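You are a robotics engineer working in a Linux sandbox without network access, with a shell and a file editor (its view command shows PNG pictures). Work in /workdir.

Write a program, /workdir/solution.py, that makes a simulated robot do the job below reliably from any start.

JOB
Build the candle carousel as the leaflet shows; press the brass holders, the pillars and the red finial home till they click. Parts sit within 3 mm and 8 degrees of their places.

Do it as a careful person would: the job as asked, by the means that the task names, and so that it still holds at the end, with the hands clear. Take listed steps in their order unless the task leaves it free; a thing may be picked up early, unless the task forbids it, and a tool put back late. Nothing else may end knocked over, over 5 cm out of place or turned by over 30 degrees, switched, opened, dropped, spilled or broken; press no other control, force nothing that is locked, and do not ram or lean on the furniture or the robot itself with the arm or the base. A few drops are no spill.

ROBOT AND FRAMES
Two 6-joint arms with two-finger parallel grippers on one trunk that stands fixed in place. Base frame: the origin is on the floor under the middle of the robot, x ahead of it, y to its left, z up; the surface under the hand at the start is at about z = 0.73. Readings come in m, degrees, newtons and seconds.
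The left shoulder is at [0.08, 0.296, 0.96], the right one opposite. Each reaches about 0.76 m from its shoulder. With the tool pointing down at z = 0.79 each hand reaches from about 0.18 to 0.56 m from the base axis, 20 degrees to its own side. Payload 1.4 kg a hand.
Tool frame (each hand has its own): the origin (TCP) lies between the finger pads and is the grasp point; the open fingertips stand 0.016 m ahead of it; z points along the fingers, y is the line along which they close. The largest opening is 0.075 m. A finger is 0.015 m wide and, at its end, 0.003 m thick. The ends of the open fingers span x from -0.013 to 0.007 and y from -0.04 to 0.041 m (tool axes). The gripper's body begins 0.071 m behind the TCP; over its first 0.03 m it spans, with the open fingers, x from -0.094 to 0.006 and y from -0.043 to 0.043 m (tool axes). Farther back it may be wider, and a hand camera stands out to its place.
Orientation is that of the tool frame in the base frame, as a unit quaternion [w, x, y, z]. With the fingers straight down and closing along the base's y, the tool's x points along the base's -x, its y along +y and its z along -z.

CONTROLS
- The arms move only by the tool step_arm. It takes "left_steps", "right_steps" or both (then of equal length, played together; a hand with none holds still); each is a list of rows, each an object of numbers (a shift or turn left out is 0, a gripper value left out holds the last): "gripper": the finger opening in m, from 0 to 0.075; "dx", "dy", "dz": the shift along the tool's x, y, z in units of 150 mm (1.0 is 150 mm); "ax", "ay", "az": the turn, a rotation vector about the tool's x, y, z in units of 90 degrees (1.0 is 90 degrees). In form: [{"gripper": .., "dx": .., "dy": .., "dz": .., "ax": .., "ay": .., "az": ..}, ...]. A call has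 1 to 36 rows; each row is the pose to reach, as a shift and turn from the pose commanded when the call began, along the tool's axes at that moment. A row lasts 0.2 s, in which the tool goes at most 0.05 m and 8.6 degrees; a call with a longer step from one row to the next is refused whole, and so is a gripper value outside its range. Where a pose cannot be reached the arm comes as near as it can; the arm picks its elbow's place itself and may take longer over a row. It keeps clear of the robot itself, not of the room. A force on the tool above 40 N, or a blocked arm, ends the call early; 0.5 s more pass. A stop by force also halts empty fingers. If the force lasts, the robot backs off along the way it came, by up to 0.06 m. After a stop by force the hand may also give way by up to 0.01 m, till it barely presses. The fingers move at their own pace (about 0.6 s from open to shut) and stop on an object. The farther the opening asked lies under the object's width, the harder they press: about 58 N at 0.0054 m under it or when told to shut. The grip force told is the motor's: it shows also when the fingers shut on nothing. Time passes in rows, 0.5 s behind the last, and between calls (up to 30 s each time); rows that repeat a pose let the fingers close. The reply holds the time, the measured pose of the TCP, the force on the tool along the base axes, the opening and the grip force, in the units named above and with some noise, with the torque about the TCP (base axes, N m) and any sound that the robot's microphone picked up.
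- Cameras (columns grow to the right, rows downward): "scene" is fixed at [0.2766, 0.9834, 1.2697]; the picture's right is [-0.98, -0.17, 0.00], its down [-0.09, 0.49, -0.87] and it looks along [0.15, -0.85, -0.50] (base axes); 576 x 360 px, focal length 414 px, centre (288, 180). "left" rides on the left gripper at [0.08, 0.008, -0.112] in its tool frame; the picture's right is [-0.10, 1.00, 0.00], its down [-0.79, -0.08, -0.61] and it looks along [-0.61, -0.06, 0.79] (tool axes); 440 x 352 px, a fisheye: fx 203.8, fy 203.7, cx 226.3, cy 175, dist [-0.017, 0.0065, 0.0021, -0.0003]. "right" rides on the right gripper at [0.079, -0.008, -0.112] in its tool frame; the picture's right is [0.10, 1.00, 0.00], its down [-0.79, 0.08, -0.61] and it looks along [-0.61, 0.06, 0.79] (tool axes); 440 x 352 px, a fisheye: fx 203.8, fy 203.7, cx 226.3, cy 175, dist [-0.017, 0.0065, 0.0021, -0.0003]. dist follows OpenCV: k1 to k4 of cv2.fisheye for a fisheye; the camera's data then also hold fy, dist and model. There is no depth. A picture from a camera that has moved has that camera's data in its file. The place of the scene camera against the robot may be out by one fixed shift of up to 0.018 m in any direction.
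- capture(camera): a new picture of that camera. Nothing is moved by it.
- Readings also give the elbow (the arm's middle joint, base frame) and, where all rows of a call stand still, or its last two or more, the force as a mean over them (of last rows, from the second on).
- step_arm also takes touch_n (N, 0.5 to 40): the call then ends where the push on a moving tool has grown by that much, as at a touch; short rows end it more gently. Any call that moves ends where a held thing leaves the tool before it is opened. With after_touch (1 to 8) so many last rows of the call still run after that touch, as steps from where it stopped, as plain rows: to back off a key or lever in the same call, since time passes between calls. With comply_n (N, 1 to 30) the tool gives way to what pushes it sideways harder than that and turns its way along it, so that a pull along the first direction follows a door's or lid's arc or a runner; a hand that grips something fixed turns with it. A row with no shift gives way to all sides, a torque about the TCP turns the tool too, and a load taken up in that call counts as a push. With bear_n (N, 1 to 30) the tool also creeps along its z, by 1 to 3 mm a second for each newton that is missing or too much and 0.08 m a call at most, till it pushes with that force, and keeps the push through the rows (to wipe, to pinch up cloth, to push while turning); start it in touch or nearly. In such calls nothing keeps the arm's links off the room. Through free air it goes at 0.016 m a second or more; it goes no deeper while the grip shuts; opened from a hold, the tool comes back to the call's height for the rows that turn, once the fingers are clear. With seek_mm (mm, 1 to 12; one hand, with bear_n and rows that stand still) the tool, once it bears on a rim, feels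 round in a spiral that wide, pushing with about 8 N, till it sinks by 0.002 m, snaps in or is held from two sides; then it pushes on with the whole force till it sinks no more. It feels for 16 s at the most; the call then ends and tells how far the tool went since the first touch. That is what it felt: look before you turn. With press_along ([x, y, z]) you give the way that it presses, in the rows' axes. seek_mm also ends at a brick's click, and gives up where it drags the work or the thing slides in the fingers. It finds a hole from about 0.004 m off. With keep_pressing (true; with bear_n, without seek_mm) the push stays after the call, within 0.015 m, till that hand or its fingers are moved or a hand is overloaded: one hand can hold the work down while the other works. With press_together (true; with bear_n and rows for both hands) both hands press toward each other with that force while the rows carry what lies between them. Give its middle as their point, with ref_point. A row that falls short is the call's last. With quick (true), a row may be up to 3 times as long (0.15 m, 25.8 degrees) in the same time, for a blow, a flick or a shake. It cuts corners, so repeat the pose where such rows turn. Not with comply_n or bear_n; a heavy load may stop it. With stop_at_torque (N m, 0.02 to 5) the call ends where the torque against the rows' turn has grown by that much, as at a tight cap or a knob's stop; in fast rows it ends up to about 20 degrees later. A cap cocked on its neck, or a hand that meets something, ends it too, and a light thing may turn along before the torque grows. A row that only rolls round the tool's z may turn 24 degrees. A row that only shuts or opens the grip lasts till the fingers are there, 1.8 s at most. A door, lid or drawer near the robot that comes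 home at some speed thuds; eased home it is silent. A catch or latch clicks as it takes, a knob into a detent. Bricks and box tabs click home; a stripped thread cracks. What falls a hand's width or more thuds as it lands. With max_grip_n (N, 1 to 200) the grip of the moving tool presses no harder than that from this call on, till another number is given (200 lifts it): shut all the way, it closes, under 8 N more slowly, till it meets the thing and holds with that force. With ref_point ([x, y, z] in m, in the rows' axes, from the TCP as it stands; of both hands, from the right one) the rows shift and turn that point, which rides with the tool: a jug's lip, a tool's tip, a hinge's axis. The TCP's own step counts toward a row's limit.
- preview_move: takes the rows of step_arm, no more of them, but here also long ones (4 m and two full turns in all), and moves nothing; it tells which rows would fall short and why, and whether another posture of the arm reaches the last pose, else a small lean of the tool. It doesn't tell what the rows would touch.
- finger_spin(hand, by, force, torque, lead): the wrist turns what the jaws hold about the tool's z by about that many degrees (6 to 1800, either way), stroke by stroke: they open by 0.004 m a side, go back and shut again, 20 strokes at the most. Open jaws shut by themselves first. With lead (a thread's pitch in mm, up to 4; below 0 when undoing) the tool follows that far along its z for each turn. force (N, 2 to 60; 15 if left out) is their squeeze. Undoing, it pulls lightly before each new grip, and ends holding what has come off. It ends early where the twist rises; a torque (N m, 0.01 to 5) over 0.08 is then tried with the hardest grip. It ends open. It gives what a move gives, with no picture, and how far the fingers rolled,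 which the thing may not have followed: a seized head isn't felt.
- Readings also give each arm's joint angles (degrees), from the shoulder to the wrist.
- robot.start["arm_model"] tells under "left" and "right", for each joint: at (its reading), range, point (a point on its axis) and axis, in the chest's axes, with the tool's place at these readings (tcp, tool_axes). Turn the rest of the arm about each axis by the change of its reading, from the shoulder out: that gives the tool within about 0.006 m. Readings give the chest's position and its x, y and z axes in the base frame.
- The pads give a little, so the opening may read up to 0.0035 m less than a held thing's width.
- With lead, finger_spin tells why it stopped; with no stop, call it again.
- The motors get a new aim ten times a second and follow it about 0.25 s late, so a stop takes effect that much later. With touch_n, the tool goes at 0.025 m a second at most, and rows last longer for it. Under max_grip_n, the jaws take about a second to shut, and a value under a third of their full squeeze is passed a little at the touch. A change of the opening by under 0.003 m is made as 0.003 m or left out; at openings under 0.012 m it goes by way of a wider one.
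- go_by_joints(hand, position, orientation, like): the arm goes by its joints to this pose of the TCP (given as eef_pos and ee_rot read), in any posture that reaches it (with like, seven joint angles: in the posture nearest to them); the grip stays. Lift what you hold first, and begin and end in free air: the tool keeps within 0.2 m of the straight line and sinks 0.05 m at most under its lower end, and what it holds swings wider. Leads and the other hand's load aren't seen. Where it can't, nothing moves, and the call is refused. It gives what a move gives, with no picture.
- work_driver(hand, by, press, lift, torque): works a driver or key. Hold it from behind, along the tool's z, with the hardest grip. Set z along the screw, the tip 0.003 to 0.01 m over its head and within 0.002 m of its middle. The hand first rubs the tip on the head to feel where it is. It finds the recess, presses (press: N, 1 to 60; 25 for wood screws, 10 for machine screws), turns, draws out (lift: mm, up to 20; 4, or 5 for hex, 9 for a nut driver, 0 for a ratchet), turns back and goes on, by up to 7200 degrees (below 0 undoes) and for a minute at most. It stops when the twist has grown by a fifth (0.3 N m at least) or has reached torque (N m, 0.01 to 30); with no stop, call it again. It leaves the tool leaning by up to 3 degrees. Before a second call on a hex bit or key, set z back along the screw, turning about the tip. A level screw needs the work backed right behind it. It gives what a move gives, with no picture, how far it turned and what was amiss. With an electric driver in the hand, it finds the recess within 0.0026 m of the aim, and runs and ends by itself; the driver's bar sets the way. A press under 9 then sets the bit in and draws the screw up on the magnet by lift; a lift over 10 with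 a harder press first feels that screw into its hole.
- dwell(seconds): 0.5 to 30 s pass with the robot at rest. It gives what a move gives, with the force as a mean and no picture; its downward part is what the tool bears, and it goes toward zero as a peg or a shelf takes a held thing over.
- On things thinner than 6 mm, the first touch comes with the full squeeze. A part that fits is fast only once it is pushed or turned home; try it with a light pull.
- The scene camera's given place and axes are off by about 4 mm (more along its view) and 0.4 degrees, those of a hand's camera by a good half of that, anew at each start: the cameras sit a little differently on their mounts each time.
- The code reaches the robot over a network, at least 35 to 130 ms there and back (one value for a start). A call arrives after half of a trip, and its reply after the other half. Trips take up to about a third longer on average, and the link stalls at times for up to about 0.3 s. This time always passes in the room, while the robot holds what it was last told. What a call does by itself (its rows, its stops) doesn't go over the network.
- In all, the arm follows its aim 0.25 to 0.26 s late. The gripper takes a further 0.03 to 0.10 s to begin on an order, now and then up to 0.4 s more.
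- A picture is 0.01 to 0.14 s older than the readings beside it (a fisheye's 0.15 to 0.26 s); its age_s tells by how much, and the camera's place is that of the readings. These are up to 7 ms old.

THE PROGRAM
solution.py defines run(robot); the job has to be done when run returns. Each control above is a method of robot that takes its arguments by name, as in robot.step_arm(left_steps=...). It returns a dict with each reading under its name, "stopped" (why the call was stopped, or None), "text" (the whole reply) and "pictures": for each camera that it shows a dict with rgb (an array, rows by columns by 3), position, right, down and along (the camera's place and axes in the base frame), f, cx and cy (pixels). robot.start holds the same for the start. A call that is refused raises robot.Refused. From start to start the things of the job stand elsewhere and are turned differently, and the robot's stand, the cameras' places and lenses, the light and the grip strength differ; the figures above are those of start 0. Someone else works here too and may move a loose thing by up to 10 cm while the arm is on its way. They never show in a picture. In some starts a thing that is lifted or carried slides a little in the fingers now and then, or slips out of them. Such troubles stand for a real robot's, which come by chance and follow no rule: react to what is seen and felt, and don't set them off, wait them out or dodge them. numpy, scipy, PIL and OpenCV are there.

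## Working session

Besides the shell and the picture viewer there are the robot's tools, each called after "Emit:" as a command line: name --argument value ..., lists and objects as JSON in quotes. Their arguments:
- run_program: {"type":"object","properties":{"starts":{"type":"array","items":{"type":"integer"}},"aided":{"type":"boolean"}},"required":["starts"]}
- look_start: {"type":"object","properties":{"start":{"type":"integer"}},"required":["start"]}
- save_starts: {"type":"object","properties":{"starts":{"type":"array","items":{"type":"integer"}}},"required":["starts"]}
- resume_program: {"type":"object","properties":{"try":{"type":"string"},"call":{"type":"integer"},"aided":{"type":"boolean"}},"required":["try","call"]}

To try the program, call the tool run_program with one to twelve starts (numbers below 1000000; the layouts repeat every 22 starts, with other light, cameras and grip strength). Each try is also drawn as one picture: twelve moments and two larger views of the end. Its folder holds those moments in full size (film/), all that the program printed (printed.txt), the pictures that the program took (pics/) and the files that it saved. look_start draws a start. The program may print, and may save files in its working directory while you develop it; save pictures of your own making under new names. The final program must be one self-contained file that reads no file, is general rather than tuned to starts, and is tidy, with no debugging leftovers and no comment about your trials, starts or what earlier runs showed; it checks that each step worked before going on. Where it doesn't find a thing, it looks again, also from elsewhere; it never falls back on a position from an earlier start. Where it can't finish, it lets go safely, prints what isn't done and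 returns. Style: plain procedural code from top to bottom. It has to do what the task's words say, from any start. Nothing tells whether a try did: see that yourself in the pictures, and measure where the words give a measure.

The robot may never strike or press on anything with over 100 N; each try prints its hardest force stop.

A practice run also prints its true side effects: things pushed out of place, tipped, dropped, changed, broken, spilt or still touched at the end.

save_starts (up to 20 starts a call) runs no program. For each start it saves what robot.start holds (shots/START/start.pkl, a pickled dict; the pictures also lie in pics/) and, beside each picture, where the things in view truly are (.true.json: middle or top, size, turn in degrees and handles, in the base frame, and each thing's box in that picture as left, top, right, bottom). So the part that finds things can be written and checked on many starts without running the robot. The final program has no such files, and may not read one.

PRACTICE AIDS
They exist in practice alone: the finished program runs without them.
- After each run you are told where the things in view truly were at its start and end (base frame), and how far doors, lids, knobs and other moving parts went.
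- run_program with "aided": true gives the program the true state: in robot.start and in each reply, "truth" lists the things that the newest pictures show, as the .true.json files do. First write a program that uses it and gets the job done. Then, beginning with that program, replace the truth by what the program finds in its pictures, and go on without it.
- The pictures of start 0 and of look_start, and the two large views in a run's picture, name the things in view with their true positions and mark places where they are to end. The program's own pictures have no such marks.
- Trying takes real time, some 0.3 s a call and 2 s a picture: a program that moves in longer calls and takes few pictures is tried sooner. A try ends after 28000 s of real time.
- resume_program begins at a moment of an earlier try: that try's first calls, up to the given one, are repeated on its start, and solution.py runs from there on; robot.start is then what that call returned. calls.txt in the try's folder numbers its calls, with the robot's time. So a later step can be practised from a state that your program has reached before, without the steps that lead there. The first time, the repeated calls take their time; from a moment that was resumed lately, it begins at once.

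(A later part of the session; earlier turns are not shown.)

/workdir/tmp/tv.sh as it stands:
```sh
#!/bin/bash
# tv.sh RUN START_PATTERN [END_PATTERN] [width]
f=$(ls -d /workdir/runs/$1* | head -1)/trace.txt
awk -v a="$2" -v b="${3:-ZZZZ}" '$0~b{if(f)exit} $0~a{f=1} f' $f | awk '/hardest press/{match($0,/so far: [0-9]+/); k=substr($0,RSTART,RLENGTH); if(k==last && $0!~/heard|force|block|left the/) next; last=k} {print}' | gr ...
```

Emit:
run_program --starts '[89,90,93,94,95,98,101,102,104,106,108,109]'

```text
start 89: the program ran to its end; ended at 1991 s after 1106 calls; force stops 0; side effects: none; picture: runs/031_start89/film.png
truly, at the start (base frame, m): carousel base middle [0.525, 0.07, 0.757], turned -90.0 degrees; small candle middle [0.38, -0.1, 0.774], turned -90.0 degrees; small candle middle [0.38, -0.16, 0.774], turned -90.0 degrees; small candle middle [0.38, -0.22, 0.774], turned -90.0 degrees; small candle middle [0.38, -0.28, 0.774], turned -90.0 degrees; white turntable middle [0.576, -0.382, 0.812], turned -173.0 degrees; wooden fir middle [0.377, -0.018, 0.772], turned 5.0 degrees; wooden fir middle [0.514, -0.195, 0.753], turned -76.0 degrees; wooden fir middle [0.372, -0.339, 0.76], turned 121.0 degrees; red crossbar middle [0.643, -0.17, 0.759], turned -90.0 degrees; fan wheel middle [0.598, 0.384, 0.757], turned -90.0 degrees; turned pillar middle [0.55, -0.095, 0.815], turned -90.0 degrees; turned pillar middle [0.55, -0.16, 0.815], turned -90.0 degrees; brass candle holder middle [0.404, 0.469, 0.756], turned 50.0 degrees; brass candle holder middle [0.471, 0.357, 0.756], turned 57.0 degrees; brass candle holder middle [0.346, 0.265, 0.756], turned 85.0 degrees
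truly, at the end (base frame, m): carousel base middle [0.525, 0.07, 0.757], turned -90.0 degrees; small candle middle [0.586, 0.009, 0.799], turned 10.0 degrees; small candle middle [0.464, 0.009, 0.799], turned 20.0 degrees; small candle middle [0.464, 0.13, 0.799], turned 10.0 degrees; white turntable middle [0.525, 0.07, 0.841], turned 34.0 degrees; wooden fir middle [0.543, 0.045, 0.804], turned -40.0 degrees; wooden fir middle [0.495, 0.067, 0.804], turned -134.0 degrees; wooden fir middle [0.538, 0.098, 0.804], turned 48.0 degrees; red crossbar middle [0.526, 0.071, 0.883], turned -90.0 degrees; fan wheel middle [0.526, 0.07, 0.909], turned -120.0 degrees; turned pillar middle [0.525, 0.004, 0.821], turned -73.0 degrees; brass candle holder middle [0.464, 0.131, 0.768], turned 19.0 degrees; brass candle holder middle [0.586, 0.009, 0.768], turned -30.0 degrees; brass candle holder middle [0.464, 0.009, 0.768], turned -79.0 degrees; red finial middle [0.525, 0.07, 0.94], turned -12.0 degrees; carousel board middle [0.505, 0.07, 0.75], turned -90.0 degrees
seated 17 of 17; robot time 1992 cpu 332 wall 3255

start 90: the program ran to its end; ended at 1899 s after 971 calls; force stops 0; side effects: none; picture: runs/031_start90/film.png
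truly, at the start (base frame, m): carousel base middle [0.525, 0.07, 0.757], turned -90.0 degrees; small candle middle [0.38, -0.1, 0.774], turned -90.0 degrees; small candle middle [0.38, -0.16, 0.774], turned -90.0 degrees; small candle middle [0.38, -0.22, 0.774], turned -90.0 degrees; small candle middle [0.38, -0.28, 0.774], turned -90.0 degrees; white turntable middle [0.55, -0.26, 0.837], turned -90.0 degrees; wooden fir middle [0.5, -0.073, 0.772], turned -96.0 degrees; wooden fir middle [0.326, -0.193, 0.76], turned -176.0 degrees; wooden fir middle [0.497, -0.117, 0.772], turned 2.0 degrees; red crossbar middle [0.643, -0.17, 0.759], turned -90.0 degrees; fan wheel middle [0.565, 0.321, 0.757], turned 88.0 degrees; turned pillar middle [0.55, -0.095, 0.815], turned -90.0 degrees; turned pillar middle [0.55, -0.16, 0.815], turned -90.0 degrees; brass candle holder middle [0.308, 0.313, 0.744], turned -142.0 degrees; brass candle holder middle [0.379, 0.189, 0.756], turned 78.0 degrees; brass candle holder middle [0.363, -0.005, 0.756], turned 133.0 degrees
truly, at the end (base frame, m): carousel base middle [0.525, 0.068, 0.757], turned -88.0 degrees; small candle middle [0.584, 0.132, 0.798], turned -110.0 degrees; small candle middle [0.462, 0.128, 0.799], turned -98.0 degrees; small candle middle [0.466, 0.005, 0.798], turned 126.0 degrees; small candle middle [0.588, 0.009, 0.799], turned -79.0 degrees; white turntable middle [0.525, 0.069, 0.841], turned 142.0 degrees; wooden fir middle [0.544, 0.093, 0.804], turned 169.0 degrees; wooden fir middle [0.495, 0.073, 0.804], turned -122.0 degrees; wooden fir middle [0.537, 0.04, 0.804], turned 151.0 degrees; red crossbar middle [0.526, 0.069, 0.883], turned -88.0 degrees; fan wheel middle [0.525, 0.069,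 0.909], turned 55.0 degrees; turned pillar middle [0.523, 0.134, 0.821], turned -99.0 degrees; turned pillar middle [0.527, 0.002, 0.821], turned -73.0 degrees; brass candle holder middle [0.462, 0.128, 0.768], turned -139.0 degrees; brass candle holder middle [0.588, 0.009, 0.768], turned 49.0 degrees; brass candle holder middle [0.584, 0.131, 0.767], turned 125.0 degrees
seated 17 of 17; robot time 1899 cpu 328 wall 3139

start 93: the program ran to its end; ended at 1930 s after 1015 calls; force stops 0; side effects: none; picture: runs/031_start93/film.png
truly, at the start (base frame, m): carousel base middle [0.575, 0.02, 0.757], turned -90.0 degrees; small candle middle [0.43, -0.15, 0.774], turned -90.0 degrees; small candle middle [0.43, -0.21, 0.774], turned -90.0 degrees; small candle middle [0.43, -0.27, 0.774], turned -90.0 degrees; small candle middle [0.43, -0.33, 0.774], turned -90.0 degrees; white turntable middle [0.6, -0.31, 0.837], turned -90.0 degrees; wooden fir middle [0.555, -0.193, 0.755], turned -90.0 degrees; wooden fir middle [0.423, -0.038, 0.772], turned -32.0 degrees; wooden fir middle [0.386, -0.293, 0.772], turned 151.0 degrees; red crossbar middle [0.693, -0.22, 0.759], turned -90.0 degrees; fan wheel middle [0.604, 0.345, 0.757], turned -174.0 degrees; turned pillar middle [0.6, -0.145, 0.815], turned -90.0 degrees; turned pillar middle [0.6, -0.21, 0.815], turned -90.0 degrees; brass candle holder middle [0.406, 0.231, 0.756], turned 107.0 degrees; brass candle holder middle [0.468, 0.256, 0.755], turned 72.0 degrees; brass candle holder middle [0.395, 0.303, 0.756], turned 2.0 degrees
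truly, at the end (base frame, m): carousel base middle [0.574, 0.018, 0.757], turned -89.0 degrees; small candle middle [0.636, -0.042, 0.798], turned 17.0 degrees; small candle middle [0.634, 0.081, 0.799], turned -99.0 degrees; small candle middle [0.511, 0.078, 0.8], turned -121.0 degrees; small candle middle [0.515, -0.044, 0.799], turned -72.0 degrees; white turntable middle [0.574, 0.018, 0.841], turned 155.0 degrees; wooden fir middle [0.544, 0.015, 0.804], turned -13.0 degrees; wooden fir middle [0.587, 0.047, 0.804], turned -144.0 degrees; wooden fir middle [0.592, -0.007, 0.804], turned -34.0 degrees; red crossbar middle [0.575, 0.019, 0.883], turned -89.0 degrees; fan wheel middle [0.574, 0.018, 0.909], turned -49.0 degrees; turned pillar middle [0.573, 0.084, 0.821], turned -82.0 degrees; turned pillar middle [0.575, -0.048, 0.821], turned -70.0 degrees; brass candle holder middle [0.514, -0.044, 0.768], turned 79.0 degrees; brass candle holder middle [0.512, 0.078, 0.769], turned 90.0 degrees; brass candle holder middle [0.634, 0.08, 0.768], turned 22.0 degrees
seated 17 of 17; robot time 1930 cpu 306 wall 3165

start 94: the program ran to its end; ended at 2034 s after 1072 calls; force stops 0; side effects: none; picture: runs/031_start94/film.png
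truly, at the start (base frame, m): carousel base middle [0.475, 0.07, 0.757], turned -90.0 degrees; small candle middle [0.33, -0.1, 0.774], turned -90.0 degrees; small candle middle [0.33, -0.16, 0.774], turned -90.0 degrees; small candle middle [0.33, -0.22, 0.774], turned -90.0 degrees; small candle middle [0.33, -0.28, 0.774], turned -90.0 degrees; white turntable middle [0.5, -0.26, 0.837], turned -90.0 degrees; wooden fir middle [0.277, -0.197, 0.76], turned 24.0 degrees; wooden fir middle [0.286, -0.026, 0.772], turned -75.0 degrees; wooden fir middle [0.455, -0.177, 0.772], turned -54.0 degrees; red crossbar middle [0.593, -0.17, 0.759], turned -90.0 degrees; fan wheel middle [0.561, 0.412, 0.757], turned 18.0 degrees; turned pillar middle [0.5, -0.095, 0.815], turned -90.0 degrees; turned pillar middle [0.5, -0.16, 0.815], turned -90.0 degrees; brass candle holder middle [0.294, 0.172, 0.756], turned 8.0 degrees; brass candle holder middle [0.3, 0.467, 0.756], turned -169.0 degrees; brass candle holder middle [0.379, 0.338, 0.756], turned -78.0 degrees
truly, at the end (base frame, m): carousel base middle [0.475, 0.069, 0.757], turned -89.0 degrees; small candle middle [0.535, 0.131, 0.799], turned -42.0 degrees; small candle middle [0.413, 0.129, 0.799], turned -110.0 degrees; small candle middle [0.536, 0.008, 0.799], turned -92.0 degrees; small candle middle [0.414, 0.007, 0.799], turned 92.0 degrees; white turntable middle [0.475, 0.07, 0.841], turned 170.0 degrees; wooden fir middle [0.446, 0.058, 0.805], turned -40.0 degrees; wooden fir middle [0.498, 0.05, 0.804], turned -89.0 degrees; wooden fir middle [0.48, 0.1, 0.804], turned 151.0 degrees; red crossbar middle [0.475, 0.07, 0.883], turned -89.0 degrees; fan wheel middle [0.476, 0.07, 0.909], turned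 -18.0 degrees; turned pillar middle [0.474, 0.135, 0.821], turned -28.0 degrees; turned pillar middle [0.475, 0.003, 0.821], turned -69.0 degrees; brass candle holder middle [0.413, 0.129, 0.768], turned 101.0 degrees; brass candle holder middle [0.536, 0.009, 0.768], turned 58.0 degrees; brass candle holder middle [0.414, 0.007, 0.768], turned 118.0 degrees
seated 17 of 17; robot time 2034 cpu 365 wall 3260

start 95: the program ran to its end; ended at 1958 s after 1026 calls; force stops 0; side effects: none; picture: runs/031_start95/film.png
truly, at the start (base frame, m): carousel base middle [0.425, 0.07, 0.757], turned -90.0 degrees; small candle middle [0.28, -0.1, 0.774], turned -90.0 degrees; small candle middle [0.28, -0.16, 0.774], turned -90.0 degrees; small candle middle [0.28, -0.22, 0.774], turned -90.0 degrees; small candle middle [0.28, -0.28, 0.774], turned -90.0 degrees; white turntable middle [0.52, -0.385, 0.812], turned -156.0 degrees; wooden fir middle [0.283, 0.068, 0.772], turned 56.0 degrees; wooden fir middle [0.245, 0.004, 0.772], turned -116.0 degrees; wooden fir middle [0.317, -0.223, 0.772], turned -3.0 degrees; red crossbar middle [0.543, -0.17, 0.759], turned -90.0 degrees; fan wheel middle [0.474, 0.42, 0.757], turned 5.0 degrees; turned pillar middle [0.45, -0.095, 0.815], turned -90.0 degrees; turned pillar middle [0.45, -0.16, 0.815], turned -90.0 degrees; brass candle holder middle [0.206, 0.456, 0.744], turned -88.0 degrees; brass candle holder middle [0.264, 0.189, 0.756], turned 77.0 degrees; brass candle holder middle [0.328, 0.325, 0.756], turned -146.0 degrees
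truly, at the end (base frame, m): carousel base middle [0.424, 0.07, 0.757], turned -90.0 degrees; small candle middle [0.485, 0.132, 0.799], turned -60.0 degrees; small candle middle [0.485, 0.01, 0.799], turned -27.0 degrees; small candle middle [0.363, 0.131, 0.799], turned -106.0 degrees; small candle middle [0.363, 0.009, 0.798], turned 43.0 degrees; white turntable middle [0.424, 0.07, 0.841], turned 38.0 degrees; wooden fir middle [0.436, 0.099, 0.804], turned -48.0 degrees; wooden fir middle [0.443, 0.045, 0.804], turned -112.0 degrees; wooden fir middle [0.394, 0.065, 0.804], turned 147.0 degrees; red crossbar middle [0.425, 0.071, 0.883], turned -90.0 degrees; fan wheel middle [0.424, 0.07, 0.909], turned -41.0 degrees; turned pillar middle [0.424, 0.136, 0.821], turned -116.0 degrees; turned pillar middle [0.424, 0.004, 0.821], turned -71.0 degrees; brass candle holder middle [0.363, 0.131, 0.768], turned -22.0 degrees; brass candle holder middle [0.485, 0.009, 0.768], turned -109.0 degrees; brass candle holder middle [0.485, 0.131, 0.768], turned 89.0 degrees
seated 17 of 17; robot time 1958 cpu 371 wall 3170

start 98: the program ran to its end; ended at 1798 s after 945 calls; force stops 0; side effects: none; picture: runs/031_start98/film.png
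truly, at the start (base frame, m): carousel base middle [0.525, 0.02, 0.757], turned -90.0 degrees; small candle middle [0.38, -0.15, 0.774], turned -90.0 degrees; small candle middle [0.38, -0.21, 0.774], turned -90.0 degrees; small candle middle [0.38, -0.27, 0.774], turned -90.0 degrees; small candle middle [0.38, -0.33, 0.774], turned -90.0 degrees; white turntable middle [0.55, -0.31, 0.837], turned -90.0 degrees; wooden fir middle [0.346, 0.041, 0.772], turned -118.0 degrees; wooden fir middle [0.341, -0.345, 0.772], turned -37.0 degrees; wooden fir middle [0.517, -0.238, 0.753], turned 53.0 degrees; red crossbar middle [0.643, -0.22, 0.759], turned -90.0 degrees; fan wheel middle [0.588, 0.37, 0.757], turned 172.0 degrees; turned pillar middle [0.55, -0.145, 0.815], turned -90.0 degrees; turned pillar middle [0.55, -0.21, 0.815], turned -90.0 degrees; brass candle holder middle [0.426, 0.346, 0.755], turned -86.0 degrees; brass candle holder middle [0.339, 0.102, 0.756], turned 134.0 degrees; brass candle holder middle [0.353, 0.227, 0.755], turned 110.0 degrees
truly, at the end (base frame, m): carousel base middle [0.524, 0.021, 0.757], turned -90.0 degrees; small candle middle [0.584, 0.082, 0.799], turned -110.0 degrees; small candle middle [0.463, 0.083, 0.799], turned -101.0 degrees; small candle middle [0.462, -0.04, 0.8], turned 111.0 degrees; small candle middle [0.584, -0.041, 0.799], turned -58.0 degrees; white turntable middle [0.523, 0.021, 0.841], turned 37.0 degrees; wooden fir middle [0.541, -0.004, 0.804], turned 102.0 degrees; wooden fir middle [0.535, 0.05, 0.804], turned 159.0 degrees; wooden fir middle [0.493, 0.017, 0.804], turned 178.0 degrees; red crossbar middle [0.524, 0.021, 0.883], turned -90.0 degrees; fan wheel middle [0.524, 0.02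, 0.909], turned 140.0 degrees; turned pillar middle [0.524, 0.087, 0.821], turned -69.0 degrees; turned pillar middle [0.523, -0.045, 0.821], turned -75.0 degrees; brass candle holder middle [0.463, 0.082, 0.768], turned -85.0 degrees; brass candle holder middle [0.584, -0.04, 0.768], turned 73.0 degrees; brass candle holder middle [0.462, -0.04, 0.769], turned -172.0 degrees
seated 17 of 17; robot time 1798 cpu 303 wall 2997

start 101: the program ran to its end; ended at 1890 s after 984 calls; force stops 0; side effects: none; picture: runs/031_start101/film.png
truly, at the start (base frame, m): carousel base middle [0.525, 0.07, 0.757], turned -90.0 degrees; small candle middle [0.38, -0.1, 0.774], turned -90.0 degrees; small candle middle [0.38, -0.16, 0.774], turned -90.0 degrees; small candle middle [0.38, -0.22, 0.774], turned -90.0 degrees; small candle middle [0.38, -0.28, 0.774], turned -90.0 degrees; white turntable middle [0.55, -0.26, 0.837], turned -90.0 degrees; wooden fir middle [0.343, -0.072, 0.772], turned 73.0 degrees; wooden fir middle [0.49, -0.071, 0.772], turned 133.0 degrees; wooden fir middle [0.427, -0.205, 0.772], turned -70.0 degrees; red crossbar middle [0.643, -0.17, 0.759], turned -90.0 degrees; fan wheel middle [0.57, 0.42, 0.757], turned 172.0 degrees; turned pillar middle [0.55, -0.095, 0.815], turned -90.0 degrees; turned pillar middle [0.55, -0.16, 0.815], turned -90.0 degrees; brass candle holder middle [0.339, 0.134, 0.756], turned 16.0 degrees; brass candle holder middle [0.307, 0.378, 0.744], turned -106.0 degrees; brass candle holder middle [0.355, 0.258, 0.756], turned 66.0 degrees
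truly, at the end (base frame, m): carousel base middle [0.524, 0.07, 0.757], turned -90.0 degrees; small candle middle [0.585, 0.008, 0.799], turned 12.0 degrees; small candle middle [0.463, 0.008, 0.799], turned 31.0 degrees; small candle middle [0.464, 0.131, 0.799], turned 21.0 degrees; white turntable middle [0.525, 0.07, 0.841], turned 35.0 degrees; wooden fir middle [0.542, 0.044, 0.804], turned -92.0 degrees; wooden fir middle [0.494, 0.067, 0.805], turned -67.0 degrees; red crossbar middle [0.525, 0.07, 0.883], turned -90.0 degrees; fan wheel middle [0.526, 0.069, 0.909], turned 91.0 degrees; turned pillar middle [0.524, 0.004, 0.821], turned -72.0 degrees; brass candle holder middle [0.585, 0.131, 0.768], turned 89.0 degrees; brass candle holder middle [0.463, 0.131, 0.768], turned 4.0 degrees; brass candle holder middle [0.463, 0.009, 0.768], turned -76.0 degrees; brass candle holder middle [0.585, 0.009, 0.768], turned -114.0 degrees; red finial middle [0.526, 0.069, 0.94], turned -157.0 degrees; carousel board middle [0.505, 0.07, 0.75], turned -90.0 degrees
seated 17 of 17; robot time 1890 cpu 327 wall 3118

start 102: the program ran to its end; ended at 1970 s after 1071 calls; force stops 0; side effects: none; picture: runs/031_start102/film.png
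truly, at the start (base frame, m): carousel base middle [0.525, 0.02, 0.757], turned -90.0 degrees; small candle middle [0.38, -0.15, 0.774], turned -90.0 degrees; small candle middle [0.38, -0.21, 0.774], turned -90.0 degrees; small candle middle [0.38, -0.27, 0.774], turned -90.0 degrees; small candle middle [0.38, -0.33, 0.774], turned -90.0 degrees; white turntable middle [0.553, -0.434, 0.812], turned 77.0 degrees; wooden fir middle [0.417, -0.141, 0.772], turned -159.0 degrees; wooden fir middle [0.38, 0.026, 0.772], turned -124.0 degrees; wooden fir middle [0.446, -0.309, 0.772], turned 118.0 degrees; red crossbar middle [0.643, -0.22, 0.759], turned -90.0 degrees; fan wheel middle [0.565, 0.335, 0.757], turned -7.0 degrees; turned pillar middle [0.55, -0.145, 0.815], turned -90.0 degrees; turned pillar middle [0.55, -0.21, 0.815], turned -90.0 degrees; brass candle holder middle [0.433, 0.384, 0.756], turned -171.0 degrees; brass candle holder middle [0.306, 0.186, 0.744], turned 79.0 degrees; brass candle holder middle [0.363, 0.137, 0.756], turned 157.0 degrees
truly, at the end (base frame, m): carousel base middle [0.524, 0.019, 0.757], turned -89.0 degrees; small candle middle [0.586, -0.042, 0.798], turned 33.0 degrees; small candle middle [0.583, 0.081, 0.799], turned -96.0 degrees; small candle middle [0.463, -0.043, 0.799], turned -35.0 degrees; small candle middle [0.461, 0.079, 0.799], turned -140.0 degrees; white turntable middle [0.523, 0.019, 0.841], turned -88.0 degrees; wooden fir middle [0.493, 0.017, 0.804], turned -160.0 degrees; wooden fir middle [0.539, -0.007, 0.804], turned -19.0 degrees; wooden fir middle [0.537, 0.046, 0.804], turned -70.0 degrees; red crossbar middle [0.524, 0.019, 0.883], turned -89.0 degrees; fan wheel middle [0.523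, 0.019, 0.909], turned -30.0 degrees; turned pillar middle [0.522, 0.085, 0.821], turned -89.0 degrees; turned pillar middle [0.525, -0.047, 0.821], turned -75.0 degrees; brass candle holder middle [0.462, 0.079, 0.768], turned -168.0 degrees; brass candle holder middle [0.586, -0.041, 0.767], turned 121.0 degrees; brass candle holder middle [0.464, -0.043, 0.768], turned 25.0 degrees
seated 17 of 17; robot time 1970 cpu 335 wall 3226

start 104: the program ran to its end; ended at 1798 s after 934 calls; force stops 0; side effects: none; picture: runs/031_start104/film.png
truly, at the start (base frame, m): carousel base middle [0.475, 0.17, 0.757], turned -90.0 degrees; small candle middle [0.33, 0.0, 0.774], turned -90.0 degrees; small candle middle [0.33, -0.06, 0.774], turned -90.0 degrees; small candle middle [0.33, -0.12, 0.774], turned -90.0 degrees; small candle middle [0.33, -0.18, 0.774], turned -90.0 degrees; white turntable middle [0.5, -0.16, 0.837], turned -90.0 degrees; wooden fir middle [0.293, -0.066, 0.772], turned -79.0 degrees; wooden fir middle [0.431, -0.059, 0.772], turned 127.0 degrees; wooden fir middle [0.286, -0.179, 0.772], turned -66.0 degrees; red crossbar middle [0.593, -0.07, 0.759], turned -90.0 degrees; fan wheel middle [0.51, 0.44, 0.757], turned -90.0 degrees; turned pillar middle [0.5, 0.005, 0.815], turned -90.0 degrees; turned pillar middle [0.5, -0.06, 0.815], turned -90.0 degrees; brass candle holder middle [0.408, 0.595, 0.744], turned 50.0 degrees; brass candle holder middle [0.272, 0.372, 0.743], turned -138.0 degrees; brass candle holder middle [0.337, 0.561, 0.756], turned 140.0 degrees
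truly, at the end (base frame, m): carousel base middle [0.474, 0.17, 0.757], turned -91.0 degrees; small candle middle [0.536, 0.23, 0.799], turned -53.0 degrees; small candle middle [0.534, 0.108, 0.798], turned -39.0 degrees; small candle middle [0.414, 0.232, 0.799], turned 105.0 degrees; small candle middle [0.412, 0.11, 0.798], turned 23.0 degrees; white turntable middle [0.474, 0.17, 0.841], turned 149.0 degrees; wooden fir middle [0.49, 0.197, 0.804], turned 15.0 degrees; wooden fir middle [0.489, 0.143, 0.804], turned 49.0 degrees; wooden fir middle [0.443, 0.17, 0.804], turned 24.0 degrees; red crossbar middle [0.475, 0.17, 0.883], turned -91.0 degrees; fan wheel middle [0.475, 0.17, 0.909], turned 152.0 degrees; turned pillar middle [0.475, 0.236, 0.821], turned -84.0 degrees; turned pillar middle [0.473, 0.104, 0.821], turned -70.0 degrees; brass candle holder middle [0.413, 0.11, 0.767], turned 159.0 degrees; brass candle holder middle [0.414, 0.232, 0.768], turned -56.0 degrees; brass candle holder middle [0.535, 0.108, 0.767], turned 15.0 degrees
seated 17 of 17; robot time 1798 cpu 308 wall 3044

start 106: the program ran to its end; ended at 1957 s after 1055 calls; force stops 0; side effects: none; picture: runs/031_start106/film.png
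truly, at the start (base frame, m): carousel base middle [0.525, 0.12, 0.757], turned -90.0 degrees; small candle middle [0.38, -0.05, 0.774], turned -90.0 degrees; small candle middle [0.38, -0.11, 0.774], turned -90.0 degrees; small candle middle [0.38, -0.17, 0.774], turned -90.0 degrees; small candle middle [0.38, -0.23, 0.774], turned -90.0 degrees; white turntable middle [0.556, -0.305, 0.812], turned 173.0 degrees; wooden fir middle [0.382, 0.06, 0.772], turned -156.0 degrees; wooden fir middle [0.499, -0.105, 0.772], turned 145.0 degrees; wooden fir middle [0.364, 0.003, 0.772], turned -53.0 degrees; red crossbar middle [0.643, -0.12, 0.759], turned -90.0 degrees; fan wheel middle [0.56, 0.39, 0.757], turned -90.0 degrees; turned pillar middle [0.55, -0.045, 0.815], turned -90.0 degrees; turned pillar middle [0.55, -0.11, 0.815], turned -90.0 degrees; brass candle holder middle [0.353, 0.451, 0.756], turned -137.0 degrees; brass candle holder middle [0.301, 0.286, 0.744], turned 105.0 degrees; brass candle holder middle [0.441, 0.348, 0.756], turned 95.0 degrees
truly, at the end (base frame, m): carousel base middle [0.525, 0.12, 0.757], turned -90.0 degrees; small candle middle [0.585, 0.181, 0.799], turned -50.0 degrees; small candle middle [0.463, 0.181, 0.799], turned -29.0 degrees; small candle middle [0.463, 0.059, 0.799], turned -51.0 degrees; small candle middle [0.585, 0.059, 0.799], turned -90.0 degrees; white turntable middle [0.525, 0.12, 0.841], turned 31.0 degrees; wooden fir middle [0.541, 0.094, 0.804], turned 64.0 degrees; wooden fir middle [0.494, 0.119, 0.804], turned -152.0 degrees; wooden fir middle [0.539, 0.148, 0.804], turned 11.0 degrees; red crossbar middle [0.525, 0.12, 0.883], turned 90.0 degrees; fan wheel middle [0.525, 0.12, 0.909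], turned -117.0 degrees; turned pillar middle [0.525, 0.186, 0.821], turned -40.0 degrees; turned pillar middle [0.525, 0.054, 0.821], turned -69.0 degrees; brass candle holder middle [0.586, 0.059, 0.768], turned -144.0 degrees; brass candle holder middle [0.464, 0.059, 0.768], turned 52.0 degrees; brass candle holder middle [0.586, 0.181, 0.768], turned 115.0 degrees
seated 17 of 17; robot time 1957 cpu 371 wall 3259

start 108: the program ran to its end; ended at 1725 s after 888 calls; force stops 0; side effects: none; picture: runs/031_start108/film.png
truly, at the start (base frame, m): carousel base middle [0.525, 0.07, 0.757], turned -90.0 degrees; small candle middle [0.38, -0.1, 0.774], turned -90.0 degrees; small candle middle [0.38, -0.16, 0.774], turned -90.0 degrees; small candle middle [0.38, -0.22, 0.774], turned -90.0 degrees; small candle middle [0.38, -0.28, 0.774], turned -90.0 degrees; white turntable middle [0.55, -0.26, 0.837], turned -90.0 degrees; wooden fir middle [0.422, -0.068, 0.772], turned -100.0 degrees; wooden fir middle [0.325, -0.065, 0.76], turned 0.0 degrees; wooden fir middle [0.374, 0.08, 0.772], turned -61.0 degrees; red crossbar middle [0.643, -0.17, 0.759], turned -90.0 degrees; fan wheel middle [0.56, 0.34, 0.757], turned -90.0 degrees; turned pillar middle [0.55, -0.095, 0.815], turned -90.0 degrees; turned pillar middle [0.55, -0.16, 0.815], turned -90.0 degrees; brass candle holder middle [0.339, 0.361, 0.756], turned -70.0 degrees; brass candle holder middle [0.449, 0.483, 0.743], turned -20.0 degrees; brass candle holder middle [0.36, 0.199, 0.756], turned 150.0 degrees
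truly, at the end (base frame, m): carousel base middle [0.525, 0.07, 0.757], turned -90.0 degrees; small candle middle [0.585, 0.132, 0.798], turned -53.0 degrees; small candle middle [0.464, 0.008, 0.799], turned 28.0 degrees; small candle middle [0.463, 0.131, 0.799], turned 21.0 degrees; small candle middle [0.586, 0.009, 0.799], turned -78.0 degrees; white turntable middle [0.525, 0.07, 0.841], turned 32.0 degrees; wooden fir middle [0.495, 0.069, 0.805], turned -2.0 degrees; wooden fir middle [0.539, 0.098, 0.804], turned 72.0 degrees; wooden fir middle [0.541, 0.044, 0.804], turned 61.0 degrees; red crossbar middle [0.525, 0.071, 0.883], turned -90.0 degrees; fan wheel middle [0.526, 0.071, 0.909], turned -126.0 degrees; turned pillar middle [0.524, 0.136, 0.821], turned -48.0 degrees; turned pillar middle [0.525, 0.004, 0.821], turned -72.0 degrees; brass candle holder middle [0.585, 0.132, 0.767], turned -33.0 degrees; brass candle holder middle [0.463, 0.131, 0.768], turned -89.0 degrees; brass candle holder middle [0.586, 0.01, 0.768], turned 124.0 degrees
seated 17 of 17; robot time 1725 cpu 298 wall 2919

start 109: the program ran to its end; ended at 1727 s after 937 calls; force stops 0; side effects: none; picture: runs/031_start109/film.png
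truly, at the start (base frame, m): carousel base middle [0.475, 0.07, 0.757], turned -90.0 degrees; small candle middle [0.33, -0.1, 0.774], turned -90.0 degrees; small candle middle [0.33, -0.16, 0.774], turned -90.0 degrees; small candle middle [0.33, -0.22, 0.774], turned -90.0 degrees; small candle middle [0.33, -0.28, 0.774], turned -90.0 degrees; white turntable middle [0.538, -0.378, 0.812], turned -75.0 degrees; wooden fir middle [0.299, -0.326, 0.772], turned -161.0 degrees; wooden fir middle [0.322, 0.033, 0.772], turned 141.0 degrees; wooden fir middle [0.29, -0.019, 0.772], turned -18.0 degrees; red crossbar middle [0.593, -0.17, 0.759], turned -90.0 degrees; fan wheel middle [0.51, 0.34, 0.757], turned -90.0 degrees; turned pillar middle [0.5, -0.095, 0.815], turned -90.0 degrees; turned pillar middle [0.5, -0.16, 0.815], turned -90.0 degrees; brass candle holder middle [0.371, 0.408, 0.755], turned -52.0 degrees; brass candle holder middle [0.368, 0.33, 0.755], turned 67.0 degrees; brass candle holder middle [0.421, 0.501, 0.744], turned 3.0 degrees
truly, at the end (base frame, m): carousel base middle [0.474, 0.07, 0.757], turned -90.0 degrees; small candle middle [0.535, 0.131, 0.798], turned -42.0 degrees; small candle middle [0.535, 0.01, 0.799], turned -114.0 degrees; small candle middle [0.413, 0.131, 0.799], turned 19.0 degrees; small candle middle [0.413, 0.009, 0.799], turned 97.0 degrees; white turntable middle [0.474, 0.071, 0.841], turned 167.0 degrees; wooden fir middle [0.445, 0.061, 0.804], turned 173.0 degrees; wooden fir middle [0.496, 0.05, 0.804], turned 110.0 degrees; wooden fir middle [0.482, 0.101, 0.804], turned 71.0 degrees; red crossbar middle [0.475, 0.071, 0.883], turned -90.0 degrees; fan wheel middle [0.475, 0.071, 0.909], turned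 -51.0 degrees; turned pillar middle [0.475, 0.136, 0.821], turned -21.0 degrees; turned pillar middle [0.474, 0.004, 0.821], turned -70.0 degrees; brass candle holder middle [0.536, 0.131, 0.767], turned 47.0 degrees; brass candle holder middle [0.414, 0.132, 0.768], turned -12.0 degrees; brass candle holder middle [0.413, 0.009, 0.768], turned 155.0 degrees
seated 17 of 17; robot time 1727 cpu 323 wall 2936
```

```bash
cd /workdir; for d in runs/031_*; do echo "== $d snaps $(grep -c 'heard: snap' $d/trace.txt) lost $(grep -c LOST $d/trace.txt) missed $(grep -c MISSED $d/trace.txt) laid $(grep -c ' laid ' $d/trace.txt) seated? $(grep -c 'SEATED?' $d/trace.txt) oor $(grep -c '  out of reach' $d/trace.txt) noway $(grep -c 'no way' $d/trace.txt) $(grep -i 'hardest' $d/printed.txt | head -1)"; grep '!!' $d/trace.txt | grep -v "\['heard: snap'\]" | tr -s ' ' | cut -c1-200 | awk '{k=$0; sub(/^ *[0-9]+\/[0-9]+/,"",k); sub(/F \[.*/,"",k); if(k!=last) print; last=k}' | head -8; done
```

```text
== runs/031_start101 snaps 7 lost 1 missed 0 laid 4 seated? 17 oor 0 noway 0 
== runs/031_start102 snaps 7 lost 1 missed 0 laid 4 seated? 17 oor 0 noway 0 
== runs/031_start104 snaps 7 lost 1 missed 0 laid 1 seated? 17 oor 0 noway 1 
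1778/233 !! right stopped in row 10 (right hand): the arm was blocked; the commanded pose is now the measured one ['heard: snap', 'stopped in row 10 (right hand): the arm was blocked; the commanded po
== runs/031_start106 snaps 7 lost 1 missed 1 laid 4 seated? 17 oor 0 noway 0 
== runs/031_start108 snaps 7 lost 0 missed 0 laid 1 seated? 17 oor 0 noway 1 
== runs/031_start109 snaps 7 lost 1 missed 0 laid 2 seated? 17 oor 0 noway 0 
== runs/031_start89 snaps 7 lost 1 missed 0 laid 3 seated? 17 oor 0 noway 0 
== runs/031_start90 snaps 7 lost 1 missed 0 laid 3 seated? 17 oor 0 noway 2 
== runs/031_start93 snaps 7 lost 0 missed 0 laid 2 seated? 19 oor 0 noway 0 
1761/224 !! left stopped in row 18 (left hand): the held thing left the tool; the commanded pose is now the measured one ['stopped in row 18 (left hand): the held thing left the tool; the commanded po
== runs/031_start94 snaps 7 lost 3 missed 0 laid 3 seated? 17 oor 0 noway 2 
 349/43 !! left stopped in row 13 (left hand): the held thing left the tool; the commanded pose is now the measured one ['stopped in row 13 (left hand): the held thing left the tool; the commanded pos
1579/200 !! left stopped in row 8 (left hand): the held thing left the tool; the commanded pose is now the measured one ['stopped in row 8 (left hand): the held thing left the tool; the commanded pose
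== runs/031_start95 snaps 7 lost 1 missed 0 laid 5 seated? 17 oor 0 noway 0 
== runs/031_start98 snaps 7 lost 0 missed 0 laid 2 seated? 17 oor 0 noway 0 
```

View /workdir/runs/031_start93/film.png

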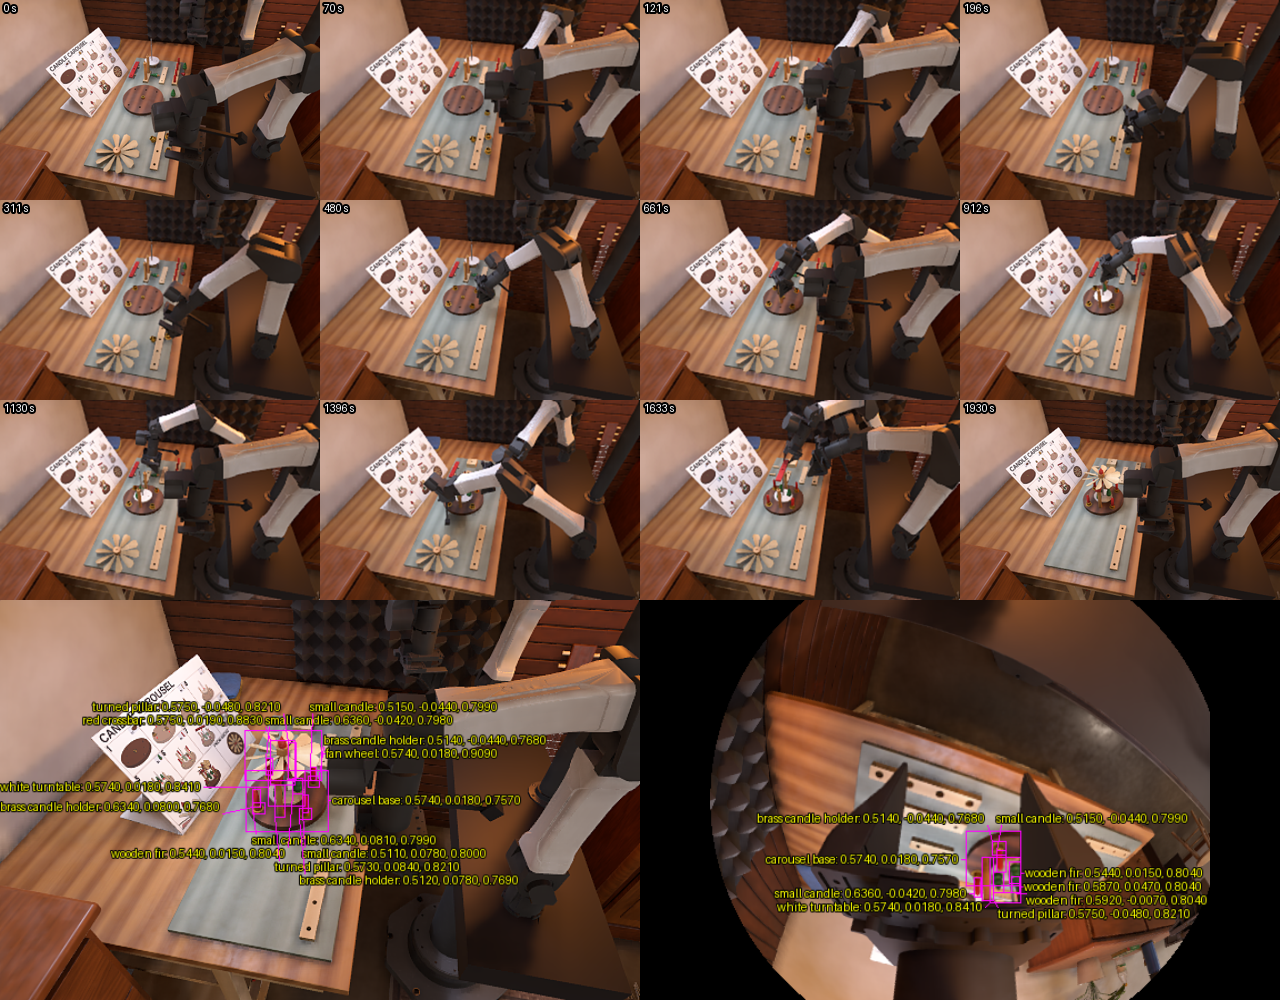

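```bash
cd /workdir && for d in runs/031_*; do grep -v "== call\|audit\|look .* fit" $d/trace.txt | grep -B3 -A2 "LOST\|MISSED" | tr -s ' ' | cut -c1-135 | sed "s/^/${d:14} /"; done | grep -v '\-\-$' | head -100
```

```text
101 1601/212 SEATED? crossbar click False share 0.65 off [-1.4 -0.7 1.3] tilt [ 0.3 -0.2]
101 1601/212 FAN fan [ 0 0 146] cost 0.5
101 1601/212 plan fan [ 46. 351. 0.] t0 h176 cost 0.5 left lean 28/0 at [-0. 0. 27.]
101 1621/213 LOST fan [ 46. 351. 0.] t0 h176
101 1629/215 examine fan 2 lead 0.75 t0:0.46+0.58
101 1629/215 FAN fan [ 0 0 146] cost 0.6
102  503/62 carry holder 3 cost 2.0 to rest
102  509/63 examine holder 3 1 lead 0.84 t41:0.82+0.04 t40:0.76+0.03 t42:0.70+0.06 t37:0.53+0.07
102  519/63 laid holder 3 [-146. 42. 4.] t42 h87
102  519/64 LOST holder 3 [-146. 42. 4.] t42 h87
102  537/66 examine holder 3 2 lead 0.11 t42:0.81+0.39 t106:0.69+0.40 t180:0.67+0.39 t106:0.63+0.42
102  537/66 HOLDER holder 3 [-61. 61. 12.] cost 0.4
104 1563/206 SEATED? crossbar click False share 0.58 off [ 0.4 -0.2 0.4] tilt [ 0.7 -0.1]
104 1563/206 FAN fan [ 0 0 146] cost 0.4
104 1563/206 plan fan [ 35. 270. 0.] t0 h82 cost 0.4 left lean 21/0 at [-0. 0. 27.]
104 1587/207 LOST fan [ 35. 270. 0.] t0 h82
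104 1596/209 examine fan 2 lead 0.86 t0:0.51+0.71
104 1596/209 FAN fan [ 0 0 146] cost 0.4
106  366/44 plan holder 3 [-160. 55. 18.] t105 h76 cost 2.4 left lean 77/0 at [-3. 0. 25.]
106  386/45 examine holder 3 2 lead 0.25 t107:0.63+0.57 t107:0.63+0.57 t106:0.43+0.46 t105:0.36+0.45
106  392/46 at holder 3 share 0.71 cover 0.74 [ 0.1 -0.2 -0. -1.5 0.4 -0.1] miss [ 1.44 2.07 -0.15]
106  396/46 MISSED holder 3 0.0
106  398/46 LOST holder 3 [-160. 55. 19.] t108 h76
106  409/48 examine holder 3 2 lead 0.00 t106:0.54+0.32 t180:0.61+0.19 t42:0.58+0.24 t107:0.49+0.31
106  409/48 HOLDER holder 3 [-61. -61. 12.] cost 3.2
109 1480/209 SEATED? crossbar click False share 0.65 0.66 off [ 0.3 -0.5 0.7] tilt [-1.4 -0.3]
109 1480/209 FAN fan [ 0 0 146] cost 0.4
109 1480/209 plan fan [ 36. 271. -0.] t0 h78 cost 0.4 left lean 21/-0 at [-0. 0. 27.]
109 1502/210 LOST fan [ 36. 271. -0.] t0 h78
109 1511/212 examine fan 2 lead 0.92 t0:0.57+0.69
109 1511/212 FAN fan [ 0 0 146] cost 0.4
89  934/142 hole at 2
89  934/142 FIR fir 1 [ 16. -27. 27.] cost 2.2
89  934/142 plan fir 1 [-154. -409. -12.] t0 h-169 cost 2.2 right lean 42/-0 at [-2. -1. 26.]
89  947/143 LOST fir 1 [-154. -409. -12.] t0 h-169
89  959/145 examine fir 1 2 lead 0.54 t0:0.62+0.27 t90:0.22+0.00 t90:0.20+0.02
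89  959/145 hole at 2
90 1700/222 FINIAL finial [ 0 0 177] cost 5.0
90 1700/222 plan finial [-194. -325. 10.] t90 h28 cost 5.0 right lean 91/-0 at [-3. -0. 9.]
90 1721/223 examine finial 4 lead 0.00 t91:0.50+0.75 t0:0.53+0.68 t91:0.49+0.75 t113:0.39+0.69
90 1729/224 LOST finial [-193. -327. 9.] t91 h27
90 1741/226 examine finial 2 lead 0.01 t0:0.59+0.65 t114:0.55+0.71 t90:0.50+0.73 t90:0.33+0.63
90 1741/226 FINIAL finial [ 0 0 177] cost 1.5
94  349/43 !! left stopped in row 13 (left hand): the held thing left the tool; the commanded pose is now the measured one ['stopped in ro
94  353/44 held holder 3 opening 0.0 share 1.00 moved [ 0. -0. 0. -0. 0. -0.] lean -1/-0 at [ 0. -0. 28.]
94  353/44 put away holder 3 False
94  353/44 LOST holder 3 [-93. 268. 38.] t1 h178
94  362/46 examine holder 3 2 lead 0.07 t107:0.57+0.36 t180:0.53+0.30 t42:0.48+0.30 t42:0.44+0.35
94  362/46 HOLDER holder 3 [-61. -61. 12.] cost 2.5
94  614/80 SEATED? pillar 1 click True share 0.81 off [ 0.2 0.1 -1.3] tilt [1.2 0.9]
94  614/80 TURNTABLE turntable [0 0 6] cost 1.5
94  614/80 plan turntable [ 26. -331. 2.] t1 h32 cost 1.5 right lean 35/-0 at [ -0. 0. 130.]
94  623/81 LOST turntable [ 26. -331. 2.] t1 h32
94  696/91 examine turntable 3 lead 0.38 t0:0.57+0.24 t12:0.35+0.20 t114:0.27+0.08 t115:0.24+0.06
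94  696/91 TURNTABLE turntable [0 0 6] cost 1.5
94 1579/200 !! left stopped in row 8 (left hand): the held thing left the tool; the commanded pose is now the measured one ['stopped in ro
94 1582/201 held crossbar opening 0.0 share 0.84 moved [-0. -0. -0. -0. 0. -0.] lean 16/-0 at [-0. 27. 12.]
94 1582/201 put away crossbar False
94 1582/201 LOST crossbar [-137. -50. 22.] t0 h-78
94 1593/203 examine crossbar 2 lead -0.41 t0:0.05+-0.92
94 1622/207 examine crossbar 3 lead -0.42 t0:0.05+-0.94
95  169/18 examine holder 0 4 lead 0.09 t0:0.51+0.52 t0:0.51+0.52 t106:0.48+0.38 t103:0.32+0.48
95  176/19 examine holder 0 4 lead 0.23 t1:0.55+0.52 t1:0.54+0.52 t106:0.37+0.40 t41:0.30+0.44
95  176/19 plan holder 0 [-161. 119. 0.] t1 h-120 cost 0.6 left lean 21/-0 at [ 0. 1. 27.]
95  184/20 LOST holder 0 [-161. 119. 0.] t1 h-120
95  195/22 examine holder 0 2 lead 0.03 t105:0.41+0.23 t105:0.40+0.20 t42:0.39+0.11 t180:0.32+0.02
95  195/22 HOLDER holder 0 [ 61. -61. 12.] cost 3.0grep: warning: stray \ before -
```

```bash
cd /workdir && tmp/tv.sh 031_start93 "CROSSBAR" "FINIAL" 150 | head -60; tmp/tv.sh 031_start104 "FINIAL" "" 250 | tail -8; cat runs/031_start104/printed.txt; tail -3 runs/031_start104/calls.txt
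```

```text
1566/196 CROSSBAR crossbar [ 0 0 135] cost 6.3
1566/196 plan crossbar [ 118. -240. 12.] t0 h0 cost 6.3 right lean 16/-25 at [ -2. -69. 8.]
1591/197 examine crossbar 1 lead 0.89 t0:0.67+0.43
1597/198 at crossbar share 0.64 cover 0.11 [ 0.1 0.1 -0. 0. 0. -0. ] miss [ 0.38 -0.81 -2.44]
1606/199 examine crossbar 1 lead 0.82 t1:0.70+0.24 t1:0.68+0.24 t1:0.67+0.26 t1:0.67+0.26
1606/199 held crossbar opening 25.1 share 0.68 moved [-1. -0.4 -0.8 0.2 -0.3 0.3] lean 16/-25 at [ -2. -70. 9.]
1606/199 carry crossbar cost 5.3 to seat
1618/201 examine crossbar 2 lead 0.81 t3:0.65+0.34 t3:0.62+0.34 t3:0.62+0.34 t3:0.62+0.34
1618/201 measure 0.62 off [-5. 2.4 80.3] tilt [3.5 0.5] F [6. 2. 1.] TT [-2.3 -1.2] yaw 0.9 open 25.1
1629/203 measure 0.70 off [-6.7 -3.6 62.4] tilt [-0.3 0.3] F [6. 2. 1.] TT [-1.9 -1.4] yaw -0.1 open 25.1
1639/203 aimed [-0.3 0.2] from 6.2
1644/203 pushed 2 N reads [-10.3 -6.5 43.7] F [-2. -1. 1.]
1646/205 measure 0.64 off [-9.9 -6.9 46. ] tilt [1.2 1.4] F [2. 1. 0.] TT [-2.1 -1.6] yaw -0.6 open 25.1
1651/207 measure 0.64 off [-5.7 -4.6 22.8] tilt [-0.1 0.2] F [0. 1. 0.] TT [-2.3 -1.7] yaw -0.0 open 25.1
1659/207 aimed [-0.3 -0.1] from 6.2
1664/207 pushed 3 N reads [-6.3 -4.5 13.7] F [-1. -1. 6.]
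1665/209 measure 0.69 off [-6.3 -3.6 15.4] tilt [ 1.6 -0.5] F [3. 2. 1.] TT [-2.3 -1.8] yaw -0.9 open 25.1
1670/211 measure 0.66 off [-0.4 -0.8 14. ] tilt [ 0.2 -0. ] F [-4. -2. -1.] TT [-0.5 -0.9] yaw -0.2 open 25.1
1674/211 aimed [-0.1 -0.1 -0.1 -0.1] from 1.7
1679/211 pushed 3 N reads [-1.6 -1.3 0.5] F [-1. -1. 3.]
1681/213 measure 0.66 off [-1. -1.3 1.6] tilt [0.8 0.5] F [ 3. 2. -0.] TT [-0.3 -0.4] yaw -0.3 open 25.1
1686/213 pushed 3 N reads [-1.1 -1.7 -2.9] F [-1. -2. 4.]
1687/215 measure 0.64 off [-1. -1.1 1. ] tilt [ 1. -0.1] F [ 3. 1. -0.] TT [-0.3 -0.3] yaw 0.0 open 25.1
1694/217 SEATED? crossbar click False share 0.67 off [-1.1 -0.9 0.6] tilt [ 0.6 -0.1]
1694/217 FAN fan [ 0 0 146] cost 0.9
1694/217 plan fan [ 30. 326. 0.] t0 h157 cost 0.9 left lean 42/0 at [ 0. 0. 27.]
1711/218 examine fan 4 lead 0.62 t1:0.35+0.54 t1:0.35+0.54
1718/219 at fan share 0.35 cover 0.71 [-0.3 0.3 0.3 -0. -0. -0. ] miss [-2.69 -0.49 -0.65]
1725/220 examine fan 1 lead 0.72 t0:0.40+0.62 t0:0.40+0.62 t0:0.40+0.62 t0:0.40+0.62
1725/220 held fan opening 28.6 share 0.40 moved [ 8.7 0.1 10.3 -0.3 -0.2 -0.1] lean 41/-0 at [-1. -0. 41.]
1725/220 carry fan cost 1.3 to seat
1739/222 examine fan 2 lead 0.49 t2:0.36+0.26 t2:0.34+0.25 t2:0.33+0.26 t1:0.28+0.25
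1739/222 examine fan 2 lead 0.30 t2:0.36+0.26 t2:0.33+0.26 t2:0.33+0.26 t20:0.18+0.02
1739/222 measure 0.34 off [ 1.3 -1.9 58.6] tilt [1.5 1.2] F [-4. 3. -3.] TT [-0.4 -0.1] 
1751/224 measure 0.36 off [-1. 0.2 42.6] tilt [-0. 1.3] F [ 5. -3. 1.] TT [-0.5 0. ] 
1757/224 aimed [-0.3 0.2] from 1.2
1761/224 !! left stopped in row 18 (left hand): the held thing left the tool; the commanded pose is now the measured one ['stopped in row 18 (left han
1765/224 pushed 4 N reads [ 0.2 -5.6 19.7] F [ 2. -1. 0.]
1766/226 measure 0.13 off [ 1.9 -2.9 13.9] tilt [-2.4 1.5] F [0. 1. 0.] TT [-0.4 0. ] 
1774/228 SEATED? fan click False share 0.44 0.22 off [0.1 0.2 0.2] tilt [ 0.7 -0.3]
1753/231 aimed [0.4 0.2] from 6.4
1758/231 pushed 4 N reads [0.3 1.1 0.1] F [-2. -2. 5.]
1759/233 measure 0.40 off [-0.9 1.4 3.5] tilt [2.1 1.6] F [ 1. 2. -0.] TT [ 0.2 -0.2] 
1770/233 pushed 9 N reads [-0.3 -0.1 -5.9] F [-1. -2. 11.]
1774/233 pushed 15 N reads [ -2. -2. -10.2] F [-2. -0. 17.]
1778/233 !! right stopped in row 10 (right hand): the arm was blocked; the commanded pose is now the measured one ['heard: snap', 'stopped in row 10 (right hand): the arm was blocked; the commanded pose is now the measured one'] F [-0.8 -1.6 1.3]
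1780/233 pushed 21 N reads [-0.4 0.4 0.7] F [ 0. -0. 1.]
1786/235 SEATED? finial click True share 0.73 off [-0.1 -0.2 1.2] tilt [0.1 0.2]
seated 17 of 17; robot time 1798 cpu 308 wall 3044
932 1787.4 s capture
933 1791.5 s preview_move
934 1798.3 s step_arm
```

```bash
cd /workdir && tmp/tv.sh 031_start94 "TURNTABLE" " carry turntable" 150 | head -24;  tmp/tv.sh 031_start94 "CROSSBAR" "carry crossbar cost .* to seat" 150 | head -40; for r in 101 104 109; do grep -A4 "LOST fan" runs/031_start$r/trace.txt | grep "LOST\|plan" | tr -s ' '; done
```

```text
 614/80 TURNTABLE turntable [0 0 6] cost 1.5
 614/80 plan turntable [ 26. -331. 2.] t1 h32 cost 1.5 right lean 35/-0 at [ -0. 0. 130.]
 623/81 LOST turntable [ 26. -331. 2.] t1 h32
 696/91 examine turntable 3 lead 0.38 t0:0.57+0.24 t12:0.35+0.20 t114:0.27+0.08 t115:0.24+0.06
 696/91 TURNTABLE turntable [0 0 6] cost 1.5
 696/91 plan turntable [ 27. -330. -0.] t0 h-78 cost 1.5 right lean 35/0 at [ -0. 0. 130.]
 710/92 examine turntable 4 lead 0.54 t0:0.61+0.35 t0:0.61+0.35 t25:0.20+0.20 t43:0.23+0.04
 722/93 at turntable share 0.70 cover 0.04 [ 0. -0.4 -0.3 -0.3 0. -0.2] miss [-1.75 0.15 -1.01]
 731/94 examine turntable 1 lead 0.94 t2:0.74+0.39 t2:0.71+0.39 t2:0.71+0.39 t2:0.71+0.39
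 731/94 held turntable opening 7.0 share 0.71 moved [-1.3 0.8 0.5 0.3 -0.7 0.5] lean 34/-0 at [ -1. -1. 131.]
1468/193 CROSSBAR crossbar [ 0 0 135] cost 4.7
1468/193 plan crossbar [ 118. -240. 12.] t0 h0 cost 4.7 right lean 16/-12 at [ -0. -69. 7.]
1497/194 examine crossbar 1 lead 1.00 t0:0.75+0.50
1502/195 at crossbar share 0.73 cover 0.39 [ 0.1 -0.1 0.1 -0. -0.5 0. ] miss [-1.24 -0.05 -2.11]
1510/196 examine crossbar 1 lead 0.88 t13:0.87+0.01 t13:0.83+0.05 t13:0.81+-0.02 t13:0.79+-0.02
1510/196 held crossbar opening 23.3 share 0.84 moved [-3.5 -1.1 -6.8 11.5 -4.5 -2.8] lean 11/0 at [ -0. -70. 6.]
1621/213 LOST fan [ 46. 351. 0.] t0 h176
1629/215 plan fan [ 46. 351. -0.] t0 h-149 cost 0.6 left lean 28/0 at [ 0. -0. 27.]
1587/207 LOST fan [ 35. 270. 0.] t0 h82
1596/209 plan fan [-18. 305. 0.] t0 h21 cost 0.4 left lean 21/-0 at [ 0. -0. 27.]
1502/210 LOST fan [ 36. 271. -0.] t0 h78
1511/212 plan fan [ 12. 218. -1.] t0 h62 cost 0.4 left lean 21/0 at [ 0. 0. 27.]
```

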